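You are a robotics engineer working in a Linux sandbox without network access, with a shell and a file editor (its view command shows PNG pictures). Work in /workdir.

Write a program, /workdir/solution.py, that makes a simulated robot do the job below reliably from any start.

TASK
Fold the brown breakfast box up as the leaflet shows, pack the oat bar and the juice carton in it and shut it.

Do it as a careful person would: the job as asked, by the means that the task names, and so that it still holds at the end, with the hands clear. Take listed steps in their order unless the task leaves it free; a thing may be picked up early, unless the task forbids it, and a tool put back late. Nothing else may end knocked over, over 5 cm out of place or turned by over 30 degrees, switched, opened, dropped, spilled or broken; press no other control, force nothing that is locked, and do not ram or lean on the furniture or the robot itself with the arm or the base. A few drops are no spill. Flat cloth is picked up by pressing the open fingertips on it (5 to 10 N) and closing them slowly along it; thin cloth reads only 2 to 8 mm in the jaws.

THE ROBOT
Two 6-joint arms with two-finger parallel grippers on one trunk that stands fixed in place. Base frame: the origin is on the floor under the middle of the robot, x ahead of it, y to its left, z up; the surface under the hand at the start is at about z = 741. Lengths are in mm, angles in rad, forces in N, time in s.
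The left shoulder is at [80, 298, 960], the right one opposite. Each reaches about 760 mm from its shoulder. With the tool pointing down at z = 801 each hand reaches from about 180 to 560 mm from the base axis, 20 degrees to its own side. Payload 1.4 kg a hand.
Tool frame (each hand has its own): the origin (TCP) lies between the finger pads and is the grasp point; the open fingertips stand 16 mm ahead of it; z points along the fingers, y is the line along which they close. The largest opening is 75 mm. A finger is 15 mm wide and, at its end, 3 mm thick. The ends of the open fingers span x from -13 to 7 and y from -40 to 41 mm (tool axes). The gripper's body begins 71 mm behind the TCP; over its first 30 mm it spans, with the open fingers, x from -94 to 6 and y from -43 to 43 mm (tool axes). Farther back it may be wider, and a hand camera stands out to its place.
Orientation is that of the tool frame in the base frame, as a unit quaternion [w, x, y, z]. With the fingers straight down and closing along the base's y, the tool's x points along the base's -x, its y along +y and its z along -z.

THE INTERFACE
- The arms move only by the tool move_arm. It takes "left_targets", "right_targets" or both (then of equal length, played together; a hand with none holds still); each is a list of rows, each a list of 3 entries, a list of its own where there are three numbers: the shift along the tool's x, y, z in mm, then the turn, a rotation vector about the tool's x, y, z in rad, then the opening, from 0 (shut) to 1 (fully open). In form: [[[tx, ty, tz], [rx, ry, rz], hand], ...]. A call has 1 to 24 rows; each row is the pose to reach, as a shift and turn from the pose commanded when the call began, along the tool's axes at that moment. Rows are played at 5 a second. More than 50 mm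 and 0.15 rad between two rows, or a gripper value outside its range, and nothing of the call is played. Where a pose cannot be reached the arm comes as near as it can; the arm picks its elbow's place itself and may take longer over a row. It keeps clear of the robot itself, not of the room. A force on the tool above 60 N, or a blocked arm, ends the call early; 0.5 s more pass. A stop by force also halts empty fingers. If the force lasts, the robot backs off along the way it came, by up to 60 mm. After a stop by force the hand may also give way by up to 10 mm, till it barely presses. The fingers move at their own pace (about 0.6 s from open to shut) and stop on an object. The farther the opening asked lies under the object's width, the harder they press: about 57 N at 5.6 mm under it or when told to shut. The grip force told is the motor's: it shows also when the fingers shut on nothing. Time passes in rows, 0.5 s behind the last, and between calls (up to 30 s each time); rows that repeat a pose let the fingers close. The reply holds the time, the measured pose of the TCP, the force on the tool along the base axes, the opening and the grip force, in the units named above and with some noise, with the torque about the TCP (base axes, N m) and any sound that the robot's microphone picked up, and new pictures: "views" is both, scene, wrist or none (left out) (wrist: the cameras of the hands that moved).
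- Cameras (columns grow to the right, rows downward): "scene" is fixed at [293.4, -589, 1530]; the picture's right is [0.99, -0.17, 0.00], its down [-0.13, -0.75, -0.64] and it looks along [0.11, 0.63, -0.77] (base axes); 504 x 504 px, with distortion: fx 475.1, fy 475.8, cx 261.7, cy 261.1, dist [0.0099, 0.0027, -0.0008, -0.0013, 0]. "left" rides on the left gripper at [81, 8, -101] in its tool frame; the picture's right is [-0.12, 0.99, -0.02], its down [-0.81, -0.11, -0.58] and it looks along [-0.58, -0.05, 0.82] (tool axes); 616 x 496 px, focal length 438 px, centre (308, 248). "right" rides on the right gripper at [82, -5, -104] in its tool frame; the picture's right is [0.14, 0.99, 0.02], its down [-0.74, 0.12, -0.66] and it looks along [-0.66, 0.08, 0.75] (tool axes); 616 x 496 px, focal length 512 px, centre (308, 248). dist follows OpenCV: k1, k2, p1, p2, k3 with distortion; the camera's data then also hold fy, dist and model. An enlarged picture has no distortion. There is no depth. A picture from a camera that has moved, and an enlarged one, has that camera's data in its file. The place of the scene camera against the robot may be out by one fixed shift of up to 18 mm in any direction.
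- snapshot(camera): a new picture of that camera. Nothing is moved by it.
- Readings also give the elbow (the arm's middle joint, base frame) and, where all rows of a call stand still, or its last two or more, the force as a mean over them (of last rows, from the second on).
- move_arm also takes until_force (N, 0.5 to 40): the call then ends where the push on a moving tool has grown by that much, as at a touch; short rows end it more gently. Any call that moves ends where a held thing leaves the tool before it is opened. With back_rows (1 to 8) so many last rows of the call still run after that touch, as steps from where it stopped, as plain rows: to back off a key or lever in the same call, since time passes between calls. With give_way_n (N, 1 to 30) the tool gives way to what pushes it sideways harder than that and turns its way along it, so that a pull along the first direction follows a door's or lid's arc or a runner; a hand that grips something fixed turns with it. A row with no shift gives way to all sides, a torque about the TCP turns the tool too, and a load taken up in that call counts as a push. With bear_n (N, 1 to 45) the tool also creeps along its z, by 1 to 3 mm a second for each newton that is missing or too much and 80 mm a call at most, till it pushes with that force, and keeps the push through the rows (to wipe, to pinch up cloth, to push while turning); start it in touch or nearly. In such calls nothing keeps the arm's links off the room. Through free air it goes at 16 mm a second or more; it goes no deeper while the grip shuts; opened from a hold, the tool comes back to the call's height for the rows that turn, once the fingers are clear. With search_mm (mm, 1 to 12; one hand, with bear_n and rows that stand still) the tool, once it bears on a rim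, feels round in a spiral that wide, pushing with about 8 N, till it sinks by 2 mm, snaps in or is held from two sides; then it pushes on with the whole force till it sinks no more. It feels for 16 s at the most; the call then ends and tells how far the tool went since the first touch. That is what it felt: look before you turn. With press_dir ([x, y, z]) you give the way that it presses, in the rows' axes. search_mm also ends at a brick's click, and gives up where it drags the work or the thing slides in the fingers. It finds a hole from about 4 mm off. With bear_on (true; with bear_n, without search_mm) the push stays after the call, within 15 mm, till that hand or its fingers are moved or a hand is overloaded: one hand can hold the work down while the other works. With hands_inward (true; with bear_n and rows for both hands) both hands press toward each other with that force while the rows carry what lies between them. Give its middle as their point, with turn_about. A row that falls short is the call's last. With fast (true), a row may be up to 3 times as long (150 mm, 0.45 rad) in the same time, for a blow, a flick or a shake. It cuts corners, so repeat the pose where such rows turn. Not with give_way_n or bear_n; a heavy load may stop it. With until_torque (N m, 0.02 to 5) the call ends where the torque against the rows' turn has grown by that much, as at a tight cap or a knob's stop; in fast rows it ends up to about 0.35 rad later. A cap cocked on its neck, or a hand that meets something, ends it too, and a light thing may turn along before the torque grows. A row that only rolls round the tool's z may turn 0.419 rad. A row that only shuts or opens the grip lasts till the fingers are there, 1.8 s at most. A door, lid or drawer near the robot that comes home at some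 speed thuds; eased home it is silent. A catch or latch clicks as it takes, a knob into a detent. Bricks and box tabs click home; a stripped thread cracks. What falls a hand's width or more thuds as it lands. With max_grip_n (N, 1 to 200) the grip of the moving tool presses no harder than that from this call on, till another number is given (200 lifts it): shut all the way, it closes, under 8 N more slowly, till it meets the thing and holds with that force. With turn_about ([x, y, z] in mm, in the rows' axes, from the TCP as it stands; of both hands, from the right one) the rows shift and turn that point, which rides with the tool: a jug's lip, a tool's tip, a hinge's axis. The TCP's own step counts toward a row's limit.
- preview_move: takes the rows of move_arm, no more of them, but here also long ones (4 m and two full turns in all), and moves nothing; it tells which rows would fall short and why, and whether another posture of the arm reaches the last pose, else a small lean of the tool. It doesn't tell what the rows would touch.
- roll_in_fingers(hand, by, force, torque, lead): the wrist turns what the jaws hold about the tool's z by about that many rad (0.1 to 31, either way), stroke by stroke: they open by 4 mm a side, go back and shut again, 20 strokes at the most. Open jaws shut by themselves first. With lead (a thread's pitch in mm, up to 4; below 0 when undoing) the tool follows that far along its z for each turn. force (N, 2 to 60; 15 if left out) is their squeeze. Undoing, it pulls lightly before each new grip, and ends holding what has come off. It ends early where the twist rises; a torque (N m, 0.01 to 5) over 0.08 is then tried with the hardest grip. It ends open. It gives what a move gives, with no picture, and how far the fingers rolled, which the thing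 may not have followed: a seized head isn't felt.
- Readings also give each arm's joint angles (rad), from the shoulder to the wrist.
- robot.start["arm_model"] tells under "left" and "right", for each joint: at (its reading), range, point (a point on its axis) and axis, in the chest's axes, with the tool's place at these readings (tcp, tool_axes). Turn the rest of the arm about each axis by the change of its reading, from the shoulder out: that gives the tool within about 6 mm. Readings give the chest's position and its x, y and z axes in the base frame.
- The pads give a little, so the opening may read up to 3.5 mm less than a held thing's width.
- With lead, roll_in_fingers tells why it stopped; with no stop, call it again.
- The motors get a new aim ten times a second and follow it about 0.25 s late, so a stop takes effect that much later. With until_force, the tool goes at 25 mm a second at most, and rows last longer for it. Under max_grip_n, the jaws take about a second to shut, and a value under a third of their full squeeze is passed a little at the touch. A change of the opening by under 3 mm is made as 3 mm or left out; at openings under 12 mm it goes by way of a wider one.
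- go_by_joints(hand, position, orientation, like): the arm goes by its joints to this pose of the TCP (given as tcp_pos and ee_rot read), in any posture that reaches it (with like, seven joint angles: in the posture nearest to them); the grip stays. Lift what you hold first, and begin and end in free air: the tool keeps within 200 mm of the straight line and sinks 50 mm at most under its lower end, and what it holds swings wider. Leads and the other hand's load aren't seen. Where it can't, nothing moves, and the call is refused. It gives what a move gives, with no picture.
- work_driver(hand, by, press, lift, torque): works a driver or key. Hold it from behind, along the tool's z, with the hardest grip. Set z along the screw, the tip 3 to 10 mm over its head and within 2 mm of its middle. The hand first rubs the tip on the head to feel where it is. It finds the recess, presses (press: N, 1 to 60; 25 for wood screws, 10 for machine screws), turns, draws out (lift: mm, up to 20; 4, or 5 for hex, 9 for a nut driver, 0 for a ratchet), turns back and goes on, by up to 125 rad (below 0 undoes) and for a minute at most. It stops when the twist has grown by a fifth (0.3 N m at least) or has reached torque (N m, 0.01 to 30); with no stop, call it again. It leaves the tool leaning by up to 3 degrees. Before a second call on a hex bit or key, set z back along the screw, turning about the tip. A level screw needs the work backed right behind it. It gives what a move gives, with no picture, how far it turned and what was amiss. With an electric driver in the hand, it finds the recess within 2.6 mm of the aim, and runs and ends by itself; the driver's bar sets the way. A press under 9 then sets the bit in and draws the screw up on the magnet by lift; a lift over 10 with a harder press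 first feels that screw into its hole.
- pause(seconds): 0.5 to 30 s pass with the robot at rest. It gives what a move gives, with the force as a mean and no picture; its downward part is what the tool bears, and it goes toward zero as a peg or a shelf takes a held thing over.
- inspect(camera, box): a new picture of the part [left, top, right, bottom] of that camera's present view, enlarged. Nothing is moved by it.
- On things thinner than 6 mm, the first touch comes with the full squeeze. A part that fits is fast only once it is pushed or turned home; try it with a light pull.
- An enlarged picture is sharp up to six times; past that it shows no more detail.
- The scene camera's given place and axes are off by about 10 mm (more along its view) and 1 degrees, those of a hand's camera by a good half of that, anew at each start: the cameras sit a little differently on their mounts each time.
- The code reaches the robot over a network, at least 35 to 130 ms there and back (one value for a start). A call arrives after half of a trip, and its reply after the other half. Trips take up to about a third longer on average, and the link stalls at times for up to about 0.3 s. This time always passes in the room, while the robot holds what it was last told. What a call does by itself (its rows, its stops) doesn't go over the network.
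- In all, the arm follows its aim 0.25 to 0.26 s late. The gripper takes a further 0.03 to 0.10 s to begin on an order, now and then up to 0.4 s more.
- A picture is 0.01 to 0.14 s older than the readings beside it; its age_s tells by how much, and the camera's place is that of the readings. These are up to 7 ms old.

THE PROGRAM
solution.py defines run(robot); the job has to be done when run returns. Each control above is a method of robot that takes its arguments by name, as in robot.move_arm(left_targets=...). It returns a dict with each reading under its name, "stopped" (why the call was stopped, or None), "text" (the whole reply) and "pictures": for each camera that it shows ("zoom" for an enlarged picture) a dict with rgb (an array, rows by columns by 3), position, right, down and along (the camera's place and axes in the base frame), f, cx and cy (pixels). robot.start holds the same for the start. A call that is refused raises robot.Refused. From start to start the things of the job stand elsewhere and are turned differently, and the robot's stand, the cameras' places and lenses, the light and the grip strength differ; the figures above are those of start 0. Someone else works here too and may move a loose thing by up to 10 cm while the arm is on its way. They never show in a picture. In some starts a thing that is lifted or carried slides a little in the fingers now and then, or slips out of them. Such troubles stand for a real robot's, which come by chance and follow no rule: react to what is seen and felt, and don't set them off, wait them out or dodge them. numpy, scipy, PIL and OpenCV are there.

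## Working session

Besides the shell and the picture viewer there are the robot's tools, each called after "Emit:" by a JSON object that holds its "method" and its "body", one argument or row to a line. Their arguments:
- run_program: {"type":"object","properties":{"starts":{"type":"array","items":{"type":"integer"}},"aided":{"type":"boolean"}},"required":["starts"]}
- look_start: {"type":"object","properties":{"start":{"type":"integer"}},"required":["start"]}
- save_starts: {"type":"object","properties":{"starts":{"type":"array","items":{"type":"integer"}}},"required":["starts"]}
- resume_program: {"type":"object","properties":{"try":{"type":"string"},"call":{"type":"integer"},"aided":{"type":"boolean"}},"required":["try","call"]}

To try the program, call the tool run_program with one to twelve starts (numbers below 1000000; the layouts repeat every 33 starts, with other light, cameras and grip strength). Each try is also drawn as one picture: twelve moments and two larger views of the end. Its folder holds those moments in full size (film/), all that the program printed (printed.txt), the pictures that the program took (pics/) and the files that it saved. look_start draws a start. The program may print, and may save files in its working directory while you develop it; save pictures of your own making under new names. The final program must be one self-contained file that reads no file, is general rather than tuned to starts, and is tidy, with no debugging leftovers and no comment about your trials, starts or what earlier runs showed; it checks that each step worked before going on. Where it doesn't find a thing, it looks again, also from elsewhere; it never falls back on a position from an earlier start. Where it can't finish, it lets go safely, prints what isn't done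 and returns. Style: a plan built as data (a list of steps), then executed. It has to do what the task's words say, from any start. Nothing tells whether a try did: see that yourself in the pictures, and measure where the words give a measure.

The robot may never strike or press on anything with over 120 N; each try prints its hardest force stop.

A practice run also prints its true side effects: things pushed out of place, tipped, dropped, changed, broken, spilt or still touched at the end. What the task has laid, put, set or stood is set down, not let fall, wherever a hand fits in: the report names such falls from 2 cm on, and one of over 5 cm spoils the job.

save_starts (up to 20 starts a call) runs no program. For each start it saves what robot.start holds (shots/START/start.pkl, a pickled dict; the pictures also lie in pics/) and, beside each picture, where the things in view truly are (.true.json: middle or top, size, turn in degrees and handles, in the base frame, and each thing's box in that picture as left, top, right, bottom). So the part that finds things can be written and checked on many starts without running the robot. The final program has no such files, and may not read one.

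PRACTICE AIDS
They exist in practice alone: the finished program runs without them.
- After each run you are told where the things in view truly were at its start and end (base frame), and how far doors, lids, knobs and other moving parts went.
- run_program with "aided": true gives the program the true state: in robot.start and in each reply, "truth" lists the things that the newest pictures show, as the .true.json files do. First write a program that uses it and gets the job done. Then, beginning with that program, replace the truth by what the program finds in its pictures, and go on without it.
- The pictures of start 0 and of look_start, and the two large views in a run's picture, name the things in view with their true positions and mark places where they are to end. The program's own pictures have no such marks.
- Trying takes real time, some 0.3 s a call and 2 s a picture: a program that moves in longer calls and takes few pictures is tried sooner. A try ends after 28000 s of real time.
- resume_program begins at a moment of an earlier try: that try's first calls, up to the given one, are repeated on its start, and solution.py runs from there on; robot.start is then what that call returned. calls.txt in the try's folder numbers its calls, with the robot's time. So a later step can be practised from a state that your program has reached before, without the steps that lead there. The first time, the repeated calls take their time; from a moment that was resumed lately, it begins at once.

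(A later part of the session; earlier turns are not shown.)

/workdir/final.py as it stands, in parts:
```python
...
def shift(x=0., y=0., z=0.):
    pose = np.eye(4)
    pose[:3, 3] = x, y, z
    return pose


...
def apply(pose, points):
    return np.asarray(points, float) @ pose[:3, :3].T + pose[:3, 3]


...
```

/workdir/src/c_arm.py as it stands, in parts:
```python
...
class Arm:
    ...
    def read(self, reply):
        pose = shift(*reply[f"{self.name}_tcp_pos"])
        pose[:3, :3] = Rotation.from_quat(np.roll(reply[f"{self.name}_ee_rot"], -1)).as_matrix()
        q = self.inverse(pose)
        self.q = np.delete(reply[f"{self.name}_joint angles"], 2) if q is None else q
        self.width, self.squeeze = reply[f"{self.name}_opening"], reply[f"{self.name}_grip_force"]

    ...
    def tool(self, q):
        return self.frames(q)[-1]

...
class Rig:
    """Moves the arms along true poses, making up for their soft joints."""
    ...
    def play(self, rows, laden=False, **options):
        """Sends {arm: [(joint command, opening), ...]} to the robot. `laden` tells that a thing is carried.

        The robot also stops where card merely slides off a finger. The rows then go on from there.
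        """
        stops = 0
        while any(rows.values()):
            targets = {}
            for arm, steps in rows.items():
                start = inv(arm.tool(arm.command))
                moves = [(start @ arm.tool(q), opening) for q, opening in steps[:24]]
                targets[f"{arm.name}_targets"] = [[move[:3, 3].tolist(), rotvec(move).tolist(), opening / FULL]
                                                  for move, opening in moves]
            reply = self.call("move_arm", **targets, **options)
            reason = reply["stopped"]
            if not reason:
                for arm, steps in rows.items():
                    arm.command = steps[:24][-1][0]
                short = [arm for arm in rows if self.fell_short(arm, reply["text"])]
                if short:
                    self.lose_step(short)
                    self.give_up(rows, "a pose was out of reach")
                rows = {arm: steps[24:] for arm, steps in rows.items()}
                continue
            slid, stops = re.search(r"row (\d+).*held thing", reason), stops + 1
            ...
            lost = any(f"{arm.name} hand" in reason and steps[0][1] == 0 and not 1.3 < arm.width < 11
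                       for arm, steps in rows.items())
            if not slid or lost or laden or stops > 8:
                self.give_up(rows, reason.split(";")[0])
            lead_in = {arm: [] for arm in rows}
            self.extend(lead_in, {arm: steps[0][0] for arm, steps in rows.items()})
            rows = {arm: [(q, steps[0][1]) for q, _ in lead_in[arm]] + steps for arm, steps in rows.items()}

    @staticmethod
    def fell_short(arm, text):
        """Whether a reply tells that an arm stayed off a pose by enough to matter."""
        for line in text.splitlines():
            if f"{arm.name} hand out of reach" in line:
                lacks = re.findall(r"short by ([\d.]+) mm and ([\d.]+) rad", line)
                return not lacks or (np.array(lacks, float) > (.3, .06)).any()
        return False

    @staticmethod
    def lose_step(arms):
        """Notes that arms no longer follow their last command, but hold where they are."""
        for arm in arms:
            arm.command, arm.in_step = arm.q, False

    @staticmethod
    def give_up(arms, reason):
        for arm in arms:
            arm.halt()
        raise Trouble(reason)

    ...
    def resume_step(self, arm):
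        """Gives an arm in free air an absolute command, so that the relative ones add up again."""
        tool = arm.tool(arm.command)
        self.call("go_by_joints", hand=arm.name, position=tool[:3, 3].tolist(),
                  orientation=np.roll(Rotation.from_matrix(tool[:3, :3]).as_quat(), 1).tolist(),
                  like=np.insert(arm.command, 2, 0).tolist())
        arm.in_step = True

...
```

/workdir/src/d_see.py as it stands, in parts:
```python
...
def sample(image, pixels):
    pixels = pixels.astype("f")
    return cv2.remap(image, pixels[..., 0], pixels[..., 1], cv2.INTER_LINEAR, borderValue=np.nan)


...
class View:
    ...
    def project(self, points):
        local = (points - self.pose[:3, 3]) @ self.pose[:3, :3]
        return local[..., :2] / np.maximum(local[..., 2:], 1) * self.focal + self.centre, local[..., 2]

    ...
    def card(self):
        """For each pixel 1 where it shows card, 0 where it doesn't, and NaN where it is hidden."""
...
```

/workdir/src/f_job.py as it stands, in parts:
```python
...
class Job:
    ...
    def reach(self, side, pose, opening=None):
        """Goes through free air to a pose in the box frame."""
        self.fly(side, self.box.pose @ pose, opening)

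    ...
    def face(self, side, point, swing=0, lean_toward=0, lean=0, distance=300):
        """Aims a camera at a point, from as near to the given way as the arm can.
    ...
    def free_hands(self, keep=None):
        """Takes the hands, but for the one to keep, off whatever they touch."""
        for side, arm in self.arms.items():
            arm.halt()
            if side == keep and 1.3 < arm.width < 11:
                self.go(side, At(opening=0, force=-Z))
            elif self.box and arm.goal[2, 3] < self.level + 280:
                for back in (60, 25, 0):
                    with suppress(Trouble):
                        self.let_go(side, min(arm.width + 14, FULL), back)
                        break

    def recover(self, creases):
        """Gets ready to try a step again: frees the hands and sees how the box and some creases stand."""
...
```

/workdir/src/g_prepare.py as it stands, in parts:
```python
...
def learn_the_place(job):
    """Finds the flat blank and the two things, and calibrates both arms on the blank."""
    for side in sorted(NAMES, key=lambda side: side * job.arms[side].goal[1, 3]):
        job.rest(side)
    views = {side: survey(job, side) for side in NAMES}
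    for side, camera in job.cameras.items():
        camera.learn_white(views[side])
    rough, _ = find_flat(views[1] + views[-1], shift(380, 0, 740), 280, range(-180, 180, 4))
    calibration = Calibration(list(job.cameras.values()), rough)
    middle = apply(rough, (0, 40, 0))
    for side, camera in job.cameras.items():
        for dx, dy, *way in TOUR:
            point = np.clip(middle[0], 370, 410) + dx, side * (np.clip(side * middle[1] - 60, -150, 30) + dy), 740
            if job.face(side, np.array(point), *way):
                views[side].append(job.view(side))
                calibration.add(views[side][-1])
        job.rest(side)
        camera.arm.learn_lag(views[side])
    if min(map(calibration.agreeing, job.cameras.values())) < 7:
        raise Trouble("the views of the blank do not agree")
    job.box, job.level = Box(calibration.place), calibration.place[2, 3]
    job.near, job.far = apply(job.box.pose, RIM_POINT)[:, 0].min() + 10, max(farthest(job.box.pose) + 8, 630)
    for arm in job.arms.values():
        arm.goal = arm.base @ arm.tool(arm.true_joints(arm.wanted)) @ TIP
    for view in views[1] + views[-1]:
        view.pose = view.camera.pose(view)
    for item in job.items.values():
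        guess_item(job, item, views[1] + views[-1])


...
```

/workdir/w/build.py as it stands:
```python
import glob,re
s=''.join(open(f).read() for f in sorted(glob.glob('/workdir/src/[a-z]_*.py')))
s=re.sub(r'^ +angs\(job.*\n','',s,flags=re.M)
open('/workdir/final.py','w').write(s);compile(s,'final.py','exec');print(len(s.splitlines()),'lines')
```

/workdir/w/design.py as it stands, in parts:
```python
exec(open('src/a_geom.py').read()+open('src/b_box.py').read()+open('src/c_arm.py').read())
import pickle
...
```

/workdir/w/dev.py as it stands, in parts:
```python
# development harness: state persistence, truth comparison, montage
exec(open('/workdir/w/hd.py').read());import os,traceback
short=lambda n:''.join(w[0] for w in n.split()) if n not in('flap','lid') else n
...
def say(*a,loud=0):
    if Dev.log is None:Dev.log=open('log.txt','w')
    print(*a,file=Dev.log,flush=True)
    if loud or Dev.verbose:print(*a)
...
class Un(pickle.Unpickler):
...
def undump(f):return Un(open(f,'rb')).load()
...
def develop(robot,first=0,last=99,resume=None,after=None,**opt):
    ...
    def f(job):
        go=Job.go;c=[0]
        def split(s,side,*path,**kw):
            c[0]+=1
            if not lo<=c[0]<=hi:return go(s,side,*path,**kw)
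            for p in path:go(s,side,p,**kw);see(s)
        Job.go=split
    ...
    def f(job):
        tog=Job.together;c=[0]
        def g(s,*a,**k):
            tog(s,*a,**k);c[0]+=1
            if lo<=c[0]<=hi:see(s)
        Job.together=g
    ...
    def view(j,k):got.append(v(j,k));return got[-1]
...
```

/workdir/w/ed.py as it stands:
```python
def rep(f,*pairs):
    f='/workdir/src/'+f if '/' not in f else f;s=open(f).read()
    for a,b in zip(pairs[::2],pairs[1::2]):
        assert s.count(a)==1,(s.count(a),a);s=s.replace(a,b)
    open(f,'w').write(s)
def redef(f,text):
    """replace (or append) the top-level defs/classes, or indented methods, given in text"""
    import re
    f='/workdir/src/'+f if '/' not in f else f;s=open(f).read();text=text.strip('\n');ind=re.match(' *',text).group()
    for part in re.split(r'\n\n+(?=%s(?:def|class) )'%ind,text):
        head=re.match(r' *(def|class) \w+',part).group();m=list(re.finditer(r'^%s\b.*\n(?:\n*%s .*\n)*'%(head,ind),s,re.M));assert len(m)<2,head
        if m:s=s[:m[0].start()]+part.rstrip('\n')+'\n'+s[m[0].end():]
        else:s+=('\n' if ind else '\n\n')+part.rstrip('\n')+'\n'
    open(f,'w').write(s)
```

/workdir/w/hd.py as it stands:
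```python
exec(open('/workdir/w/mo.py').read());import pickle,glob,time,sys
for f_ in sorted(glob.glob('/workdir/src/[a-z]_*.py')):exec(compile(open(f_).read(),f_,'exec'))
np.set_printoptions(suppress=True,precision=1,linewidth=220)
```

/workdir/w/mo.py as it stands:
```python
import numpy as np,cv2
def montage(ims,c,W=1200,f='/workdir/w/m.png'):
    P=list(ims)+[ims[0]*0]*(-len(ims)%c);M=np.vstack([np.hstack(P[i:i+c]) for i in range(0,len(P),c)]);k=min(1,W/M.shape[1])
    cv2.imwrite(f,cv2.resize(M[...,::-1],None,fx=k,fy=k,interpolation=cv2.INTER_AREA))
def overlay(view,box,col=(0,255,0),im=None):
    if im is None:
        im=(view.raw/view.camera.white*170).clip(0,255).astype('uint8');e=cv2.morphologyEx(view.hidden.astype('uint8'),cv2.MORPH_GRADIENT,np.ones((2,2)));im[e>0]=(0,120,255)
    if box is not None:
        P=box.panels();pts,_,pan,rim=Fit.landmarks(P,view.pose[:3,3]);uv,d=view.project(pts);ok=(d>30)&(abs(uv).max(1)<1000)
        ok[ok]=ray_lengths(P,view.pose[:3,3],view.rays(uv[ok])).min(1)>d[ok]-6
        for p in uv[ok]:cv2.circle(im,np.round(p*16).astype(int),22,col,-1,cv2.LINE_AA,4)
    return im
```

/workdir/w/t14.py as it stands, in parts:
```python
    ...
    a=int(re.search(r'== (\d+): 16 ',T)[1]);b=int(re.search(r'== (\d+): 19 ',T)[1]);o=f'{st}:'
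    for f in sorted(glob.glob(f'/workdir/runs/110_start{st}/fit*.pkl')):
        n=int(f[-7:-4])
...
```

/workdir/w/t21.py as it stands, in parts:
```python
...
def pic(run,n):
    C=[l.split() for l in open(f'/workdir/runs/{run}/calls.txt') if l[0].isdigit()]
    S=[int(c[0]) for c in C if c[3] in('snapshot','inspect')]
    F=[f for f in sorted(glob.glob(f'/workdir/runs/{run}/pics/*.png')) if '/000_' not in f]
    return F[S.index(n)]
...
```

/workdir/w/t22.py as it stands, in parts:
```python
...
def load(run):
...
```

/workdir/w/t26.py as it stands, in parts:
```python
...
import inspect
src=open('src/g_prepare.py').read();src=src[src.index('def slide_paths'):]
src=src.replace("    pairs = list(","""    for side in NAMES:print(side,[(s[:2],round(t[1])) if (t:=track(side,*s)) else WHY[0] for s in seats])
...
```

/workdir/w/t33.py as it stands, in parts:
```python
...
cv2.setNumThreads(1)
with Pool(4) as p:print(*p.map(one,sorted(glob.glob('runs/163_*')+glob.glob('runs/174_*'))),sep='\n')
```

```bash
cd /workdir && python - <<'E'
exec(open('w/ed.py').read())
rep('c_arm.py','''                for arm, steps in rows.items():
                    arm.command = steps[:24][-1][0]
                short = [arm for arm in rows if self.fell_short(arm, reply["text"])]
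                if short:
                    self.lose_step(short)
                    self.give_up(rows, "a pose was out of reach")
                rows = {arm: steps[24:] for arm, steps in rows.items()}
                continue
''','''                rows = self.rows_left(rows, reply["text"])
                continue
''','''    @staticmethod
    def fell_short(arm, text):
        """Whether a reply tells that an arm stayed off a pose by enough to matter."""
        for line in text.splitlines():
            if f"{arm.name} hand out of reach" in line:
                lacks = re.findall(r"short by ([\\d.]+) mm and ([\\d.]+) rad", line)
                return not lacks or (np.array(lacks, float) > (.3, .06)).any()
        return False
''','''    def rows_left(self, rows, text):
        """Notes which rows a call has played. It ends at a row that falls short, if only by a lean of the tool."""
        shorts = re.findall(r"(\\w+) hand out of reach.*?row (\\d+)(.*)", text)
        played = int(shorts[0][1]) if shorts else 24
        for arm, steps in rows.items():
            arm.command = steps[:played][-1][0]
        short = [arm for arm in rows for name, _, _ in shorts if name == arm.name]
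        if any("by 0.0 mm" not in lack for _, _, lack in shorts):
            self.lose_step(short)
            self.give_up(rows, "a pose was out of reach")
        for arm in short:
            self.resume_step(arm)
        return {arm: steps[played:] for arm, steps in rows.items()}
''','"""Gives an arm in free air an absolute command,','"""Gives an arm an absolute command for where it is,')
rep('g_prepare.py','''            if job.face(side, np.array(point), *way):
                views[side].append(job.view(side))
                calibration.add(views[side][-1])
''','''            with suppress(Trouble):
                if job.face(side, np.array(point), *way):
                    views[side].append(job.view(side))
                    calibration.add(views[side][-1])
''')
E
cat > solution.py <<'E'
exec(open('/workdir/w/dev.py').read())
TRIES=1
def fake(job):
    c=Rig.call;left=[1]
    def call(s,control,**kw):
        hit=left[0] and control=='move_arm' and any(f.name=='seat_tabs' for f in traceback.extract_stack()) and kw.get('right_targets',[[0,0,0]])[0][2]>.1
        if hit:kw['right_targets']=kw['right_targets'][:1];left[0]=0
        r=c(s,control,**kw)
        if hit:r['text']+="\nright hand out of reach, approached as far as the arm can: row 1 (row 1: the arm can't take that pose from this posture; short by 0.0 mm and 0.052 rad)";say('FAKE')
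        return r
    Rig.call=call
def run(robot):develop(robot,first=9,last=13,resume=('174_start106',377),before=fake)
E
```

```text
(no output)
```

Emit:
{"method": "resume_program", "body": {
  "try": "174_start106",
  "call": 377,
  "aided": true
}}

```text
start 106: the program ran to its end; ended at 1019 s after 60 calls; force stops 0; side effects: togo back is still touched; togo left back ear is still touched; picture: runs/181_start106/film.png
truly, at the start (base frame, mm): brown breakfast box middle [358.0, 55.0, 732.0], turned -47.0 degrees; oat bar middle [328.0, 465.0, 740.0], turned 43.0 degrees; brown breakfast box inside top [361.0, 58.0, 734.0], turned -47.0 degrees; juice carton middle [452.0, -328.0, 746.0], turned 37.0 degrees; brown breakfast box right front ear middle [376.0, -112.0, 732.0], turned to -0.0 degrees (shut 90.0, open 0.0); brown breakfast box front wall middle [284.0, -13.0, 732.0], turned to 0.0 degrees (shut 90.0, open 0.0); brown breakfast box right outer wall middle [455.0, -50.0, 732.0], turned to 0.0 degrees (shut 90.0, open 0.0); brown breakfast box left back ear middle [340.0, 222.0, 732.0], turned to 0.0 degrees (shut 90.0, open 0.0); brown breakfast box right wall top middle [481.0, -78.0, 732.0], turned to 0.0 degrees (shut 90.0, open 0.0); brown breakfast box left wall top middle [236.0, 188.0, 732.0], turned to 0.0 degrees (shut 90.0, open 0.0); brown breakfast box left outer wall middle [261.0, 160.0, 732.0], turned to 0.0 degrees (shut 90.0, open 0.0); brown breakfast box left inner wall middle [211.0, 216.0, 732.0], turned to 0.0 degrees (shut 90.0, open 0.0); brown breakfast box right inner wall middle [506.0, -105.0, 732.0], turned to 0.0 degrees (shut 90.0, open 0.0); brown breakfast box left lid wing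 middle [423.0, 282.0, 732.0], turned to 0.0 degrees (shut 90.0, open 0.0); brown breakfast box left front ear middle [194.0, 87.0, 732.0], turned to -0.0 degrees (shut 90.0, open 0.0); brown breakfast box back wall middle [433.0, 124.0, 732.0], turned to -0.0 degrees (shut 90.0, open 0.0)
truly, at the end (base frame, mm): brown breakfast box middle [469.0, -12.0, 732.0], turned -86.0 degrees; oat bar middle [576.0, 332.0, 740.0], turned 4.0 degrees; brown breakfast box inside top [473.0, -12.0, 734.0], turned -86.0 degrees; juice carton middle [573.0, -337.0, 746.0], turned 86.0 degrees; brown breakfast box left back ear middle [527.0, 127.0, 766.0], turned to 0.3 degrees (shut 90.0, open 0.0); brown breakfast box left lid wing middle [532.0, 116.0, 867.0], turned to 0.0 degrees (shut 90.0, open 0.0); brown breakfast box left outer wall middle [459.0, 130.0, 733.0], turned to 0.5 degrees (shut 90.0, open 0.0); brown breakfast box back wall middle [537.0, -7.0, 767.0], turned to 87.8 degrees (shut 90.0, open 0.0); brown breakfast box right lid wing middle [549.0, -130.0, 867.0], turned to 0.0 degrees (shut 90.0, open 0.0); brown breakfast box left wall top middle [457.0, 168.0, 733.0], turned to 1.2 degrees (shut 90.0, open 0.0); brown breakfast box lid middle [541.0, -7.0, 866.0], turned to 0.1 degrees (shut 90.0, open 0.0); brown breakfast box right wall top middle [477.0, -117.0, 801.0], turned to 90.0 degrees (shut 90.0, open 0.0); brown breakfast box left inner wall middle [454.0, 205.0, 735.0], turned to 1.2 degrees (shut 90.0, open 0.0); brown breakfast box tuck flap middle [544.0, -7.0, 962.0], turned to 0.0 degrees (shut 90.0, open 0.0); brown breakfast box left front ear middle [372.0, 108.0, 765.0], turned to -43.8 degrees (shut 90.0, open 0.0); brown breakfast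 box right front ear middle [439.0, -120.0, 767.0], turned to 89.6 degrees (shut 90.0, open 0.0)
truly, parts that move: brown breakfast box right front ear turns from 90 (shut) to 0 (open) degrees: -0 at the start, -77.1 to 140.8 on the way, 89.6 at the end; brown breakfast box front wall turns from 90 (shut) to 0 (open) degrees: 0 at the start, -0.6 to 162.1 on the way, 88.3 at the end; brown breakfast box right outer wall turns from 90 (shut) to 0 (open) degrees: 0 at the start, -2.3 to 90.4 on the way, 89.6 at the end; brown breakfast box left back ear turns from 90 (shut) to 0 (open) degrees: 0 at the start, -1.1 to 1.1 on the way, 0.3 at the end; brown breakfast box right wall top turns from 90 (shut) to 0 (open) degrees: 0 at the start, -0.2 to 98.5 on the way, 90 at the end; brown breakfast box left wall top turns from 90 (shut) to 0 (open) degrees: 0 at the start, 0 to 5.4 on the way, 1.2 at the end; brown breakfast box left outer wall turns from 90 (shut) to 0 (open) degrees: 0 at the start, -1 to 2.1 on the way, 0.5 at the end; brown breakfast box left inner wall turns from 90 (shut) to 0 (open) degrees: 0 at the start, 0 to 2.4 on the way, 1.2 at the end
done 408s
```

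```bash
cd /workdir && w/lg | cut -c1-200 | grep -E -A6 '#|FAKE|RETRY' | grep -v '^--' | tail -32
```

```text
 # 388 0.82/568 moved [-0.4 5. -0.3] -0.2 ERR [0.2 -0.6 0.9] 0.1 fw=98(97) rfe=-44(-44) lfe=-45(-44)
== 388: 10 fold the right back ear in
389 l [-92 69 57] e[1.7 2.9 -2.7] f[-0.8 0.2 -3.5] w2.3
392 r [148 81 21] e[-2.4 -3.8 -3.4] f[0.7 0.4 0.9] w0.0
395 r [73 42 23] e[1.6 -0.9 -1.1] f[0.2 0.8 1.4] w0.0
397 r [177 37 89] e[1.4 4.9 2. ] f[-0.2 -1. -0.3] w0.0
 # 401 0.86/573 moved [-1.6 1.6 0.9] 0.5 ERR [0.5 -0.9 -0.2] -0.1 t1 bw=86(86) rbe=87(84)
== 401: 11 fold the right front ear in
402 l [-89 69 57] e[-1.1 2.8 -2.8] f[0.3 0.5 -3.8] w2.3
405 r [111 -118 29] e[2.7 -9.3 -4.3] f[-0.3 0.9 0.4] w0.0
408 r [73 -38 18] e[2.1 4.7 -0.1] f[-0.2 -1. 0.3] w0.0
410 r [177 -33 82] e[1.7 4.9 2.5] f[-0.3 -0.5 -0.2] w0.0
 # 414 0.81/503 moved [-1.7 -0.5 -0.1] -0.3 ERR [0.4 -0.6 0.7] -0.0 t1 fw=91(90) rfe=85(84)
== 414: 12 roll the right side wall over its ears
416 l [-95 68 59] e[-2.3 4.1 3.5] f[0.9 0.1 0.3] w2.3 | r [268 0 10] e[-0.5 -6.4 -4.4] f[-0.1 1. 0.7] w0.0
417 r [232 0 10] e[-1. -1.4 -0.1] f[0.3 0.6 0.5] w0.0
418 l [-86 68 57] e[-2.1 4.9 -1.2] f[0.7 -0.2 -6.1] w2.3 | r [225 0 30] e[1.8 -0.2 -3.6] f[-0.1 -0.1 1. ] w0.0
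419 r [100 15 117] e[-0.7 -0.4 0.2] f[-1.8 0.4 -0.9] w0.0
420 r [105 15 83] e[-4.3 1.8 10.6] f[-1.4 0.8 -3.3] w68.1 g1.4
FAKE
429 r [104 24 21] e[-0.3 0.6 0.9] f[-0. 0.1 -0.4] w14.5
430 r [104 24 21] e[0.9 1.6 1.2] f[-0.3 0.9 -3.7] w8.4
 !! 431 ['heard: click, click']
431 r [104 24 21] e[-0.2 3.2 2.9] f[-0. 2.2 -14.9] w9.3
432 r [104 24 21] e[-1.6 4.2 2.3] f[0.1 2.3 -15.5] w14.5
433 r [104 24 110] e[-0.5 4.1 5.5] f[-0.4 1.7 -3.5] w24.4
 # 437 0.85/526 moved [0.6 0.7 -0.5] 0.4 ERR [1.1 -1. 1.2] -0.1 rfe=90(90) row=90 riw=90
== 437: end
done 408s
```

```bash
cd /workdir && cp -r src bak/s14 && cat > w/t35.py <<'E'
exec(open('/workdir/w/dev.py').read())
ims=[]
for run in sorted(glob.glob('runs/163_*')[::3]+glob.glob('runs/174_*')):
    best=(0,None);Lf=None;VV=[]
    for f in sorted(glob.glob(run+'/fit*.pkl')):
        n,V,b0,b1,T,W,args=undump(f);Lf=T.get('leaflet',Lf);VV+=V
    if Lf is None:continue
    if not ims:print(Lf)
    P=W@shift(*Lf['centre'])@rz(Lf['yaw'])@rx(70)
    g=np.dstack([*np.meshgrid(np.linspace(-230,230,616),np.linspace(165,-165,496)),np.zeros((496,616))])
    for v in VV:
        v.raw=v.raw.astype('f')+1
        px,d=v.project(apply(P,g[::8,::8]));ok=(d>50)&(sample(v.hidden.astype('f'),px)==0)&(sample(v.card(),px)<.5)
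        if ok.mean()>best[0]:best=(ok.mean(),v)
    v=best[1];im=np.nan_to_num(sample(v.raw,v.project(apply(P,g))[0])).clip(0,255).astype('uint8');cv2.putText(im,run[14:],(4,34),0,1.2,(255,0,0),3);ims.append(im)
montage(ims,4,1600,'w/m.png')
E
python w/t35.py
```

```text
{'name': 'leaflet', 'centre': [787.0, 312.0, 875.0], 'size': [420.0, 193.0, 265.0], 'yaw': -80.0, 'tilt': 0, 'foot_top_z': [743.0, 1008.0]}
```

View /workdir/w/m.png

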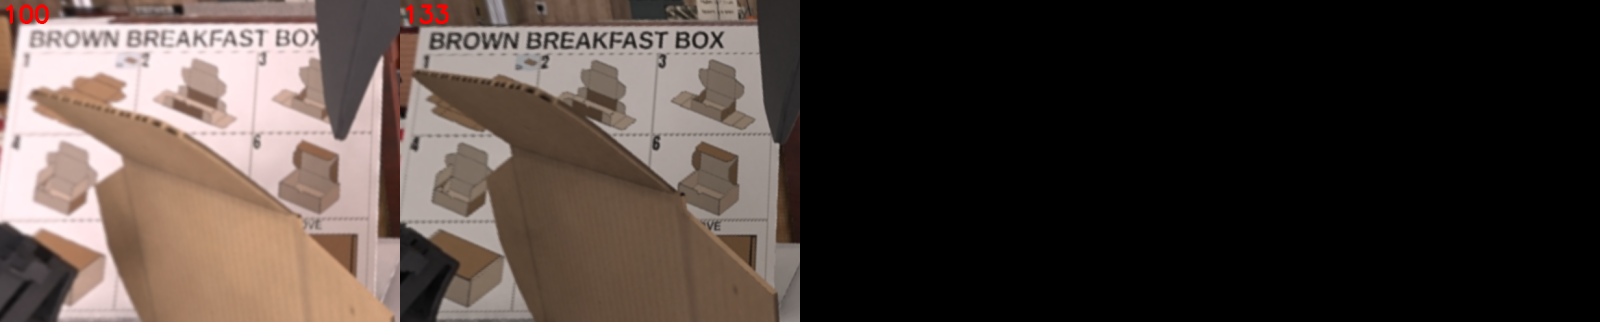

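```bash
cd /workdir && ls shots | tr '\n' ' '; ls shots/6/pics; ls runs/174_start104/pics | head -20 | tr '\n' ' '; python - <<'E'
exec(open('/workdir/w/hd.py').read())
import json
ims=[]
for run in sorted(glob.glob('runs/174_*')+glob.glob('runs/163_*'))[::2]:
    # picture with the most small dark marks on white: the leaflet
    best=(0,None)
    for f in sorted(glob.glob(run+'/pics/*.png')):
        j=json.load(open(f[:-3]+'json')) if 'scene' not in f else None
        if j is None:continue
        a=j.get('along') or j.get('looks_along') or [v for k,v in j.items() if 'along' in k or 'forward' in k][0]
        if a[0]<.55:continue
        im=cv2.imread(f);g=cv2.GaussianBlur(im[...,2],(0,0),1);c=cv2.morphologyEx(g,cv2.MORPH_CLOSE,np.ones((9,9)));b=cv2.morphologyEx(im[...,0],cv2.MORPH_CLOSE,np.ones((9,9)))
        s=((c.astype(int)-g>25)&(b>.85*c)&(cv2.blur(g,(31,31))>130)).sum()
        if s>best[0]:best=(s,im)
    im=best[1][::-1,::-1,::-1].copy();cv2.putText(im,run[14:],(4,34),0,1.2,(255,0,0),3);ims.append(im)
montage(ims,4,1600,'w/m.png')
E
```

```text
0 1 10 11 12 13 14 15 16 17 18 19 2 3 4 5 6 7 8 9 000_left.json
000_left.png
000_left.true.json
000_right.json
000_right.png
000_right.true.json
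000_scene.json
000_scene.png
000_scene.true.json
000_left.json 000_left.png 000_right.json 000_right.png 000_scene.json 000_scene.png 007_right.json 007_right.png 010_right.json 010_right.png 012_right.json 012_right.png 015_right.json 015_right.png 019_left.json 019_left.png 021_left.json 021_left.png 024_left.json 024_left.png 
```

View /workdir/w/m.png

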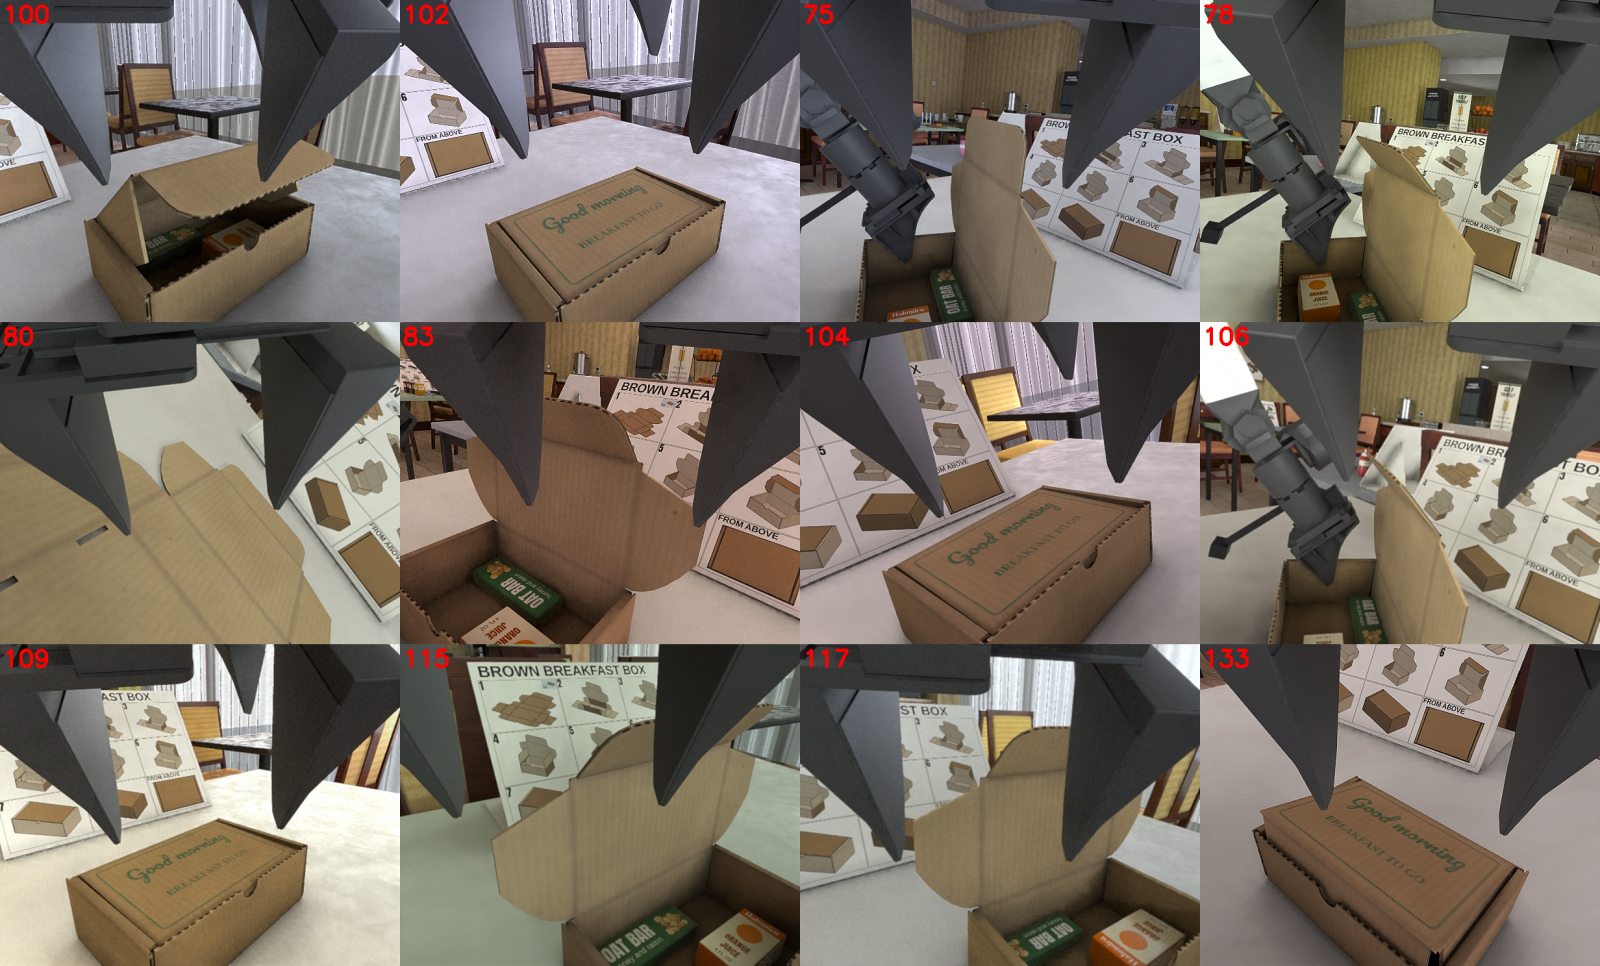

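```bash
cd /workdir && echo "exec(open('/workdir/w/dev.py').read())
def run(robot):develop(robot)" > solution.py && python w/dry.py | tail -2; python w/build.py; cp final.py solution.py; cp final.py bak/final_182.py; wc -l solution.py; sed -n 1,45p solution.py; awk 'length>130' solution.py | wc -l
```

```text
Could not put the oat bar aside (attempt 3): the oat bar is still in the way.
TROUBLE 1354 could not put the oat bar aside ['carry_out:48']
2253 lines
2253 solution.py
"""Folds the breakfast box, packs the oat bar and the juice carton in it and shuts it.

Lengths are in mm, forces in N, joint angles in rad and all other angles in degrees. Poses are
4 x 4 matrices. The box frame has its origin on the table under the middle of the box's floor,
X toward its right wall, Y toward its lid and Z up. `side` is +1 for right and -1 for left.
"""
import copy
import itertools
import re
from collections import namedtuple
from contextlib import suppress
from functools import partial

import cv2
import numpy as np
from numpy.linalg import inv, norm
from scipy.optimize import least_squares, nnls
from scipy.spatial.transform import Rotation


class Trouble(Exception):
    """A step cannot be carried out as planned."""


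# ---------------------------------------------------------------------------------- geometry

def sin(degrees):
    return np.sin(np.radians(degrees))


def cos(degrees):
    return np.cos(np.radians(degrees))


def wrap(degrees, period=360):
    return (degrees + period / 2) % period - period / 2


def unit(vectors):
    return vectors / (norm(vectors, axis=-1, keepdims=True) + 1e-12)


def shift(x=0., y=0., z=0.):
    pose = np.eye(4)
    pose[:3, 3] = x, y, z
1
```

Emit:
{"method": "run_program", "body": {
  "starts": [20,21,22,23,24,25,26,27,28,29,30,31]
}}

```text
start 20: the program ran to its end; ended at 315 s after 150 calls; force stops 0; side effects: none; picture: runs/182_start20/film.png
truly, at the start (base frame, mm): brown breakfast box middle [355.0, 126.0, 732.0], turned -83.0 degrees; oat bar middle [248.0, 452.0, 739.0], turned -122.0 degrees; brown breakfast box inside top [359.0, 126.0, 733.0], turned -83.0 degrees; juice carton middle [422.0, -290.0, 746.0], turned -113.0 degrees; brown breakfast box left outer wall middle [337.0, 267.0, 732.0], turned to 0.0 degrees (shut 90.0, open 0.0); brown breakfast box left wall top middle [333.0, 305.0, 732.0], turned to 0.0 degrees (shut 90.0, open 0.0); brown breakfast box left front ear middle [239.0, 247.0, 732.0], turned to -0.0 degrees (shut 90.0, open 0.0); brown breakfast box left inner wall middle [328.0, 342.0, 732.0], turned to 0.0 degrees (shut 90.0, open 0.0); brown breakfast box left back ear middle [437.0, 272.0, 732.0], turned to 0.0 degrees (shut 90.0, open 0.0); brown breakfast box front wall middle [255.0, 113.0, 732.0], turned to 0.0 degrees (shut 90.0, open 0.0); brown breakfast box back wall middle [456.0, 138.0, 732.0], turned to -0.0 degrees (shut 90.0, open 0.0); brown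 breakfast box left lid wing middle [540.0, 273.0, 732.0], turned to 0.0 degrees (shut 90.0, open 0.0); brown breakfast box lid middle [554.0, 151.0, 732.0], turned to 0.0 degrees (shut 90.0, open 0.0); brown breakfast box right outer wall middle [373.0, -16.0, 732.0], turned to 0.0 degrees (shut 90.0, open 0.0); brown breakfast box right back ear middle [471.0, 4.0, 732.0], turned to 0.0 degrees (shut 90.0, open 0.0); brown breakfast box right lid wing middle [570.0, 29.0, 732.0], turned to 0.0 degrees (shut 90.0, open 0.0)
truly, at the end (base frame, mm): brown breakfast box middle [355.0, 126.0, 732.0], turned -83.0 degrees; oat bar middle [248.0, 452.0, 739.0], turned -122.0 degrees; brown breakfast box inside top [359.0, 126.0, 733.0], turned -83.0 degrees; juice carton middle [422.0, -290.0, 746.0], turned -113.0 degrees; brown breakfast box left inner wall middle [328.0, 342.0, 732.0], turned to 0.0 degrees (shut 90.0, open 0.0); brown breakfast box left wall top middle [333.0, 305.0, 732.0], turned to 0.0 degrees (shut 90.0, open 0.0); brown breakfast box left outer wall middle [337.0, 267.0, 732.0], turned to 0.0 degrees (shut 90.0, open 0.0); brown breakfast box left front ear middle [239.0, 247.0, 732.0], turned to -0.0 degrees (shut 90.0, open 0.0); brown breakfast box left back ear middle [437.0, 272.0, 732.0], turned to 0.0 degrees (shut 90.0, open 0.0); brown breakfast box front wall middle [255.0, 113.0, 732.0], turned to 0.0 degrees (shut 90.0, open 0.0); brown breakfast box left lid wing middle [540.0, 273.0, 732.0], turned to 0.0 degrees (shut 90.0, open 0.0); brown breakfast box back wall middle [456.0, 138.0, 732.0], turned to -0.0 degrees (shut 90.0, open 0.0); brown breakfast box right inner wall middle [382.0, -91.0, 732.0], turned to 0.0 degrees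 (shut 90.0, open 0.0); brown breakfast box lid middle [554.0, 151.0, 732.0], turned to 0.0 degrees (shut 90.0, open 0.0)
truly, parts that move: brown breakfast box left outer wall turns from 90 (shut) to 0 (open) degrees: 0 at the start, 0 to 0 on the way, 0 at the end; brown breakfast box left wall top turns from 90 (shut) to 0 (open) degrees: 0 at the start, 0 to 0 on the way, 0 at the end; brown breakfast box left front ear turns from 90 (shut) to 0 (open) degrees: -0 at the start, -0 to -0 on the way, -0 at the end; brown breakfast box left inner wall turns from 90 (shut) to 0 (open) degrees: 0 at the start, 0 to 0 on the way, 0 at the end; brown breakfast box left back ear turns from 90 (shut) to 0 (open) degrees: 0 at the start, 0 to 0 on the way, 0 at the end; brown breakfast box front wall turns from 90 (shut) to 0 (open) degrees: 0 at the start, 0 to 0 on the way, 0 at the end; brown breakfast box back wall turns from 90 (shut) to 0 (open) degrees: -0 at the start, -0 to -0 on the way, -0 at the end; brown breakfast box left lid wing turns from 90 (shut) to 0 (open) degrees: 0 at the start, 0 to 0 on the way, 0 at the end
Could not put the oat bar aside (attempt 1): a pose was out of reach.
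Could not put the oat bar aside (attempt 2): a pose was out of reach.
Could not put the oat bar aside (attempt 3): a pose was out of reach.
Not done: put the oat bar aside; put the juice carton aside; square the blank; lay the oat bar ready; lay the juice carton ready; raise the back wall; hold the back wall upright; raise the front wall; crease the front wall; fold the right back ear in; fold the right front ear in; roll the right side wall over its ears; take the box by its right wall; fold the left back ear in; fold the left front ear in; roll the left side wall over its ears; pack the oat bar; push the oat bar to the back; pack the juice carton; keep the juice carton off the walls; fold the tuck flap; set the box down; fold the wings into the box; tuck the flap in; press the lid shut.

start 21: the program ran to its end; ended at 1316 s after 604 calls; force stops 0; side effects: none; picture: runs/182_start21/film.png
truly, at the start (base frame, mm): brown breakfast box middle [317.0, 22.0, 739.0], turned -84.0 degrees; oat bar middle [375.0, -324.0, 748.0], turned 105.0 degrees; brown breakfast box inside top [321.0, 23.0, 741.0], turned -84.0 degrees; juice carton middle [535.0, 376.0, 753.0], turned -129.0 degrees; brown breakfast box left outer wall middle [303.0, 165.0, 739.0], turned to 0.0 degrees (shut 90.0, open 0.0); brown breakfast box right front ear middle [231.0, -122.0, 739.0], turned to -0.0 degrees (shut 90.0, open 0.0); brown breakfast box left wall top middle [300.0, 202.0, 739.0], turned to 0.0 degrees (shut 90.0, open 0.0); brown breakfast box right outer wall middle [331.0, -120.0, 739.0], turned to 0.0 degrees (shut 90.0, open 0.0); brown breakfast box front wall middle [217.0, 13.0, 739.0], turned to 0.0 degrees (shut 90.0, open 0.0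); brown breakfast box left back ear middle [403.0, 166.0, 739.0], turned to 0.0 degrees (shut 90.0, open 0.0); brown breakfast box left front ear middle [205.0, 147.0, 739.0], turned to -0.0 degrees (shut 90.0, open 0.0); brown breakfast box right wall top middle [334.0, -158.0, 739.0], turned to 0.0 degrees (shut 90.0, open 0.0); brown breakfast box left inner wall middle [296.0, 239.0, 739.0], turned to 0.0 degrees (shut 90.0, open 0.0); brown breakfast box back wall middle [418.0, 32.0, 739.0], turned to -0.0 degrees (shut 90.0, open 0.0); brown breakfast box right inner wall middle [338.0, -195.0, 739.0], turned to 0.0 degrees (shut 90.0, open 0.0); brown breakfast box right back ear middle [429.0, -102.0, 739.0], turned to 0.0 degrees (shut 90.0, open 0.0)
truly, at the end (base frame, mm): brown breakfast box left wall top middle [435.0, 109.0, 809.0], turned to 85.5 degrees (shut 90.0, open 0.0); brown breakfast box left front ear middle [398.0, 106.0, 773.0], turned to 89.6 degrees (shut 90.0, open 0.0); brown breakfast box left outer wall middle [435.0, 112.0, 774.0], turned to 89.6 degrees (shut 90.0, open 0.0); brown breakfast box right wall top middle [450.0, -101.0, 809.0], turned to 86.9 degrees (shut 90.0, open 0.0); brown breakfast box left inner wall middle [435.0, 105.0, 775.0], turned to 93.9 degrees (shut 90.0, open 0.0); brown breakfast box left lid wing middle [436.0, 101.0, 780.0], turned to 89.1 degrees (shut 90.0, open 0.0); brown breakfast box right outer wall middle [451.0, -104.0, 774.0], turned to 89.6 degrees (shut 90.0, open 0.0); brown breakfast box right inner wall middle [450.0, -97.0, 775.0], turned to 92.5 degrees (shut 90.0, open 0.0); brown breakfast box right lid wing middle [450.0, -93.0, 780.0], turned to 89.1 degrees (shut 90.0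, open 0.0); brown breakfast box front wall middle [376.0, -1.0, 774.0], turned to 89.3 degrees (shut 90.0, open 0.0); brown breakfast box lid middle [443.0, 4.0, 806.0], turned to 91.0 degrees (shut 90.0, open 0.0); brown breakfast box tuck flap middle [379.0, -1.0, 773.0], turned to 88.7 degrees (shut 90.0, open 0.0)
truly, parts that move: brown breakfast box left outer wall turns from 90 (shut) to 0 (open) degrees: 0 at the start, -1 to 90.4 on the way, 89.6 at the end; brown breakfast box right front ear turns from 90 (shut) to 0 (open) degrees: -0 at the start, -76.6 to 137.1 on the way, 89.6 at the end; brown breakfast box left wall top turns from 90 (shut) to 0 (open) degrees: 0 at the start, 0 to 99.5 on the way, 85.5 at the end; brown breakfast box right outer wall turns from 90 (shut) to 0 (open) degrees: 0 at the start, -0.2 to 90.4 on the way, 89.6 at the end; brown breakfast box front wall turns from 90 (shut) to 0 (open) degrees: 0 at the start, 0 to 162 on the way, 89.3 at the end; brown breakfast box left back ear turns from 90 (shut) to 0 (open) degrees: 0 at the start, -1.2 to 147.1 on the way, 89.6 at the end; brown breakfast box left front ear turns from 90 (shut) to 0 (open) degrees: -0 at the start, -76.6 to 144.5 on the way, 89.6 at the end; brown breakfast box right wall top turns from 90 (shut) to 0 (open) degrees: 0 at the start, 0 to 96.4 on the way, 86.9 at the end
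The box is folded, packed and shut.

start 22: the program ran to its end; ended at 1392 s after 641 calls; force stops 0; side effects: none; picture: runs/182_start22/film.png
truly, at the start (base frame, mm): brown breakfast box middle [401.0, 141.0, 745.0], turned -93.0 degrees; oat bar middle [368.0, -196.0, 753.0], turned -15.0 degrees; brown breakfast box inside top [405.0, 140.0, 747.0], turned -93.0 degrees; juice carton middle [323.0, 426.0, 758.0], turned 107.0 degrees; brown breakfast box right front ear middle [295.0, 10.0, 745.0], turned to -0.0 degrees (shut 90.0, open 0.0); brown breakfast box left front ear middle [307.0, 280.0, 745.0], turned to -0.0 degrees (shut 90.0, open 0.0); brown breakfast box left outer wall middle [407.0, 284.0, 745.0], turned to 0.0 degrees (shut 90.0, open 0.0); brown breakfast box left wall top middle [409.0, 321.0, 745.0], turned to 0.0 degrees (shut 90.0, open 0.0); brown breakfast box left inner wall middle [410.0, 359.0, 745.0], turned to 0.0 degrees (shut 90.0, open 0.0); brown breakfast box front wall middle [300.0, 145.0, 745.0], turned to 0.0 degrees (shut 90.0, open 0.0); brown breakfast box right outer wall middle [394.0, -2.0, 745.0], turned to 0.0 degrees (shut 90.0, open 0.0); brown breakfast box right wall top middle [393.0, -40.0, 745.0], turned to 0.0 degrees (shut 90.0, open 0.0); brown breakfast box right inner wall middle [391.0, -77.0, 745.0], turned to 0.0 degrees (shut 90.0, open 0.0); brown breakfast box left back ear middle [506.0, 271.0, 745.0], turned to 0.0 degrees (shut 90.0, open 0.0); brown breakfast box back wall middle [502.0, 136.0, 745.0], turned to -0.0 degrees (shut 90.0, open 0.0); brown breakfast box right back ear middle [494.0, 1.0, 745.0], turned to 0.0 degrees (shut 90.0, open 0.0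)
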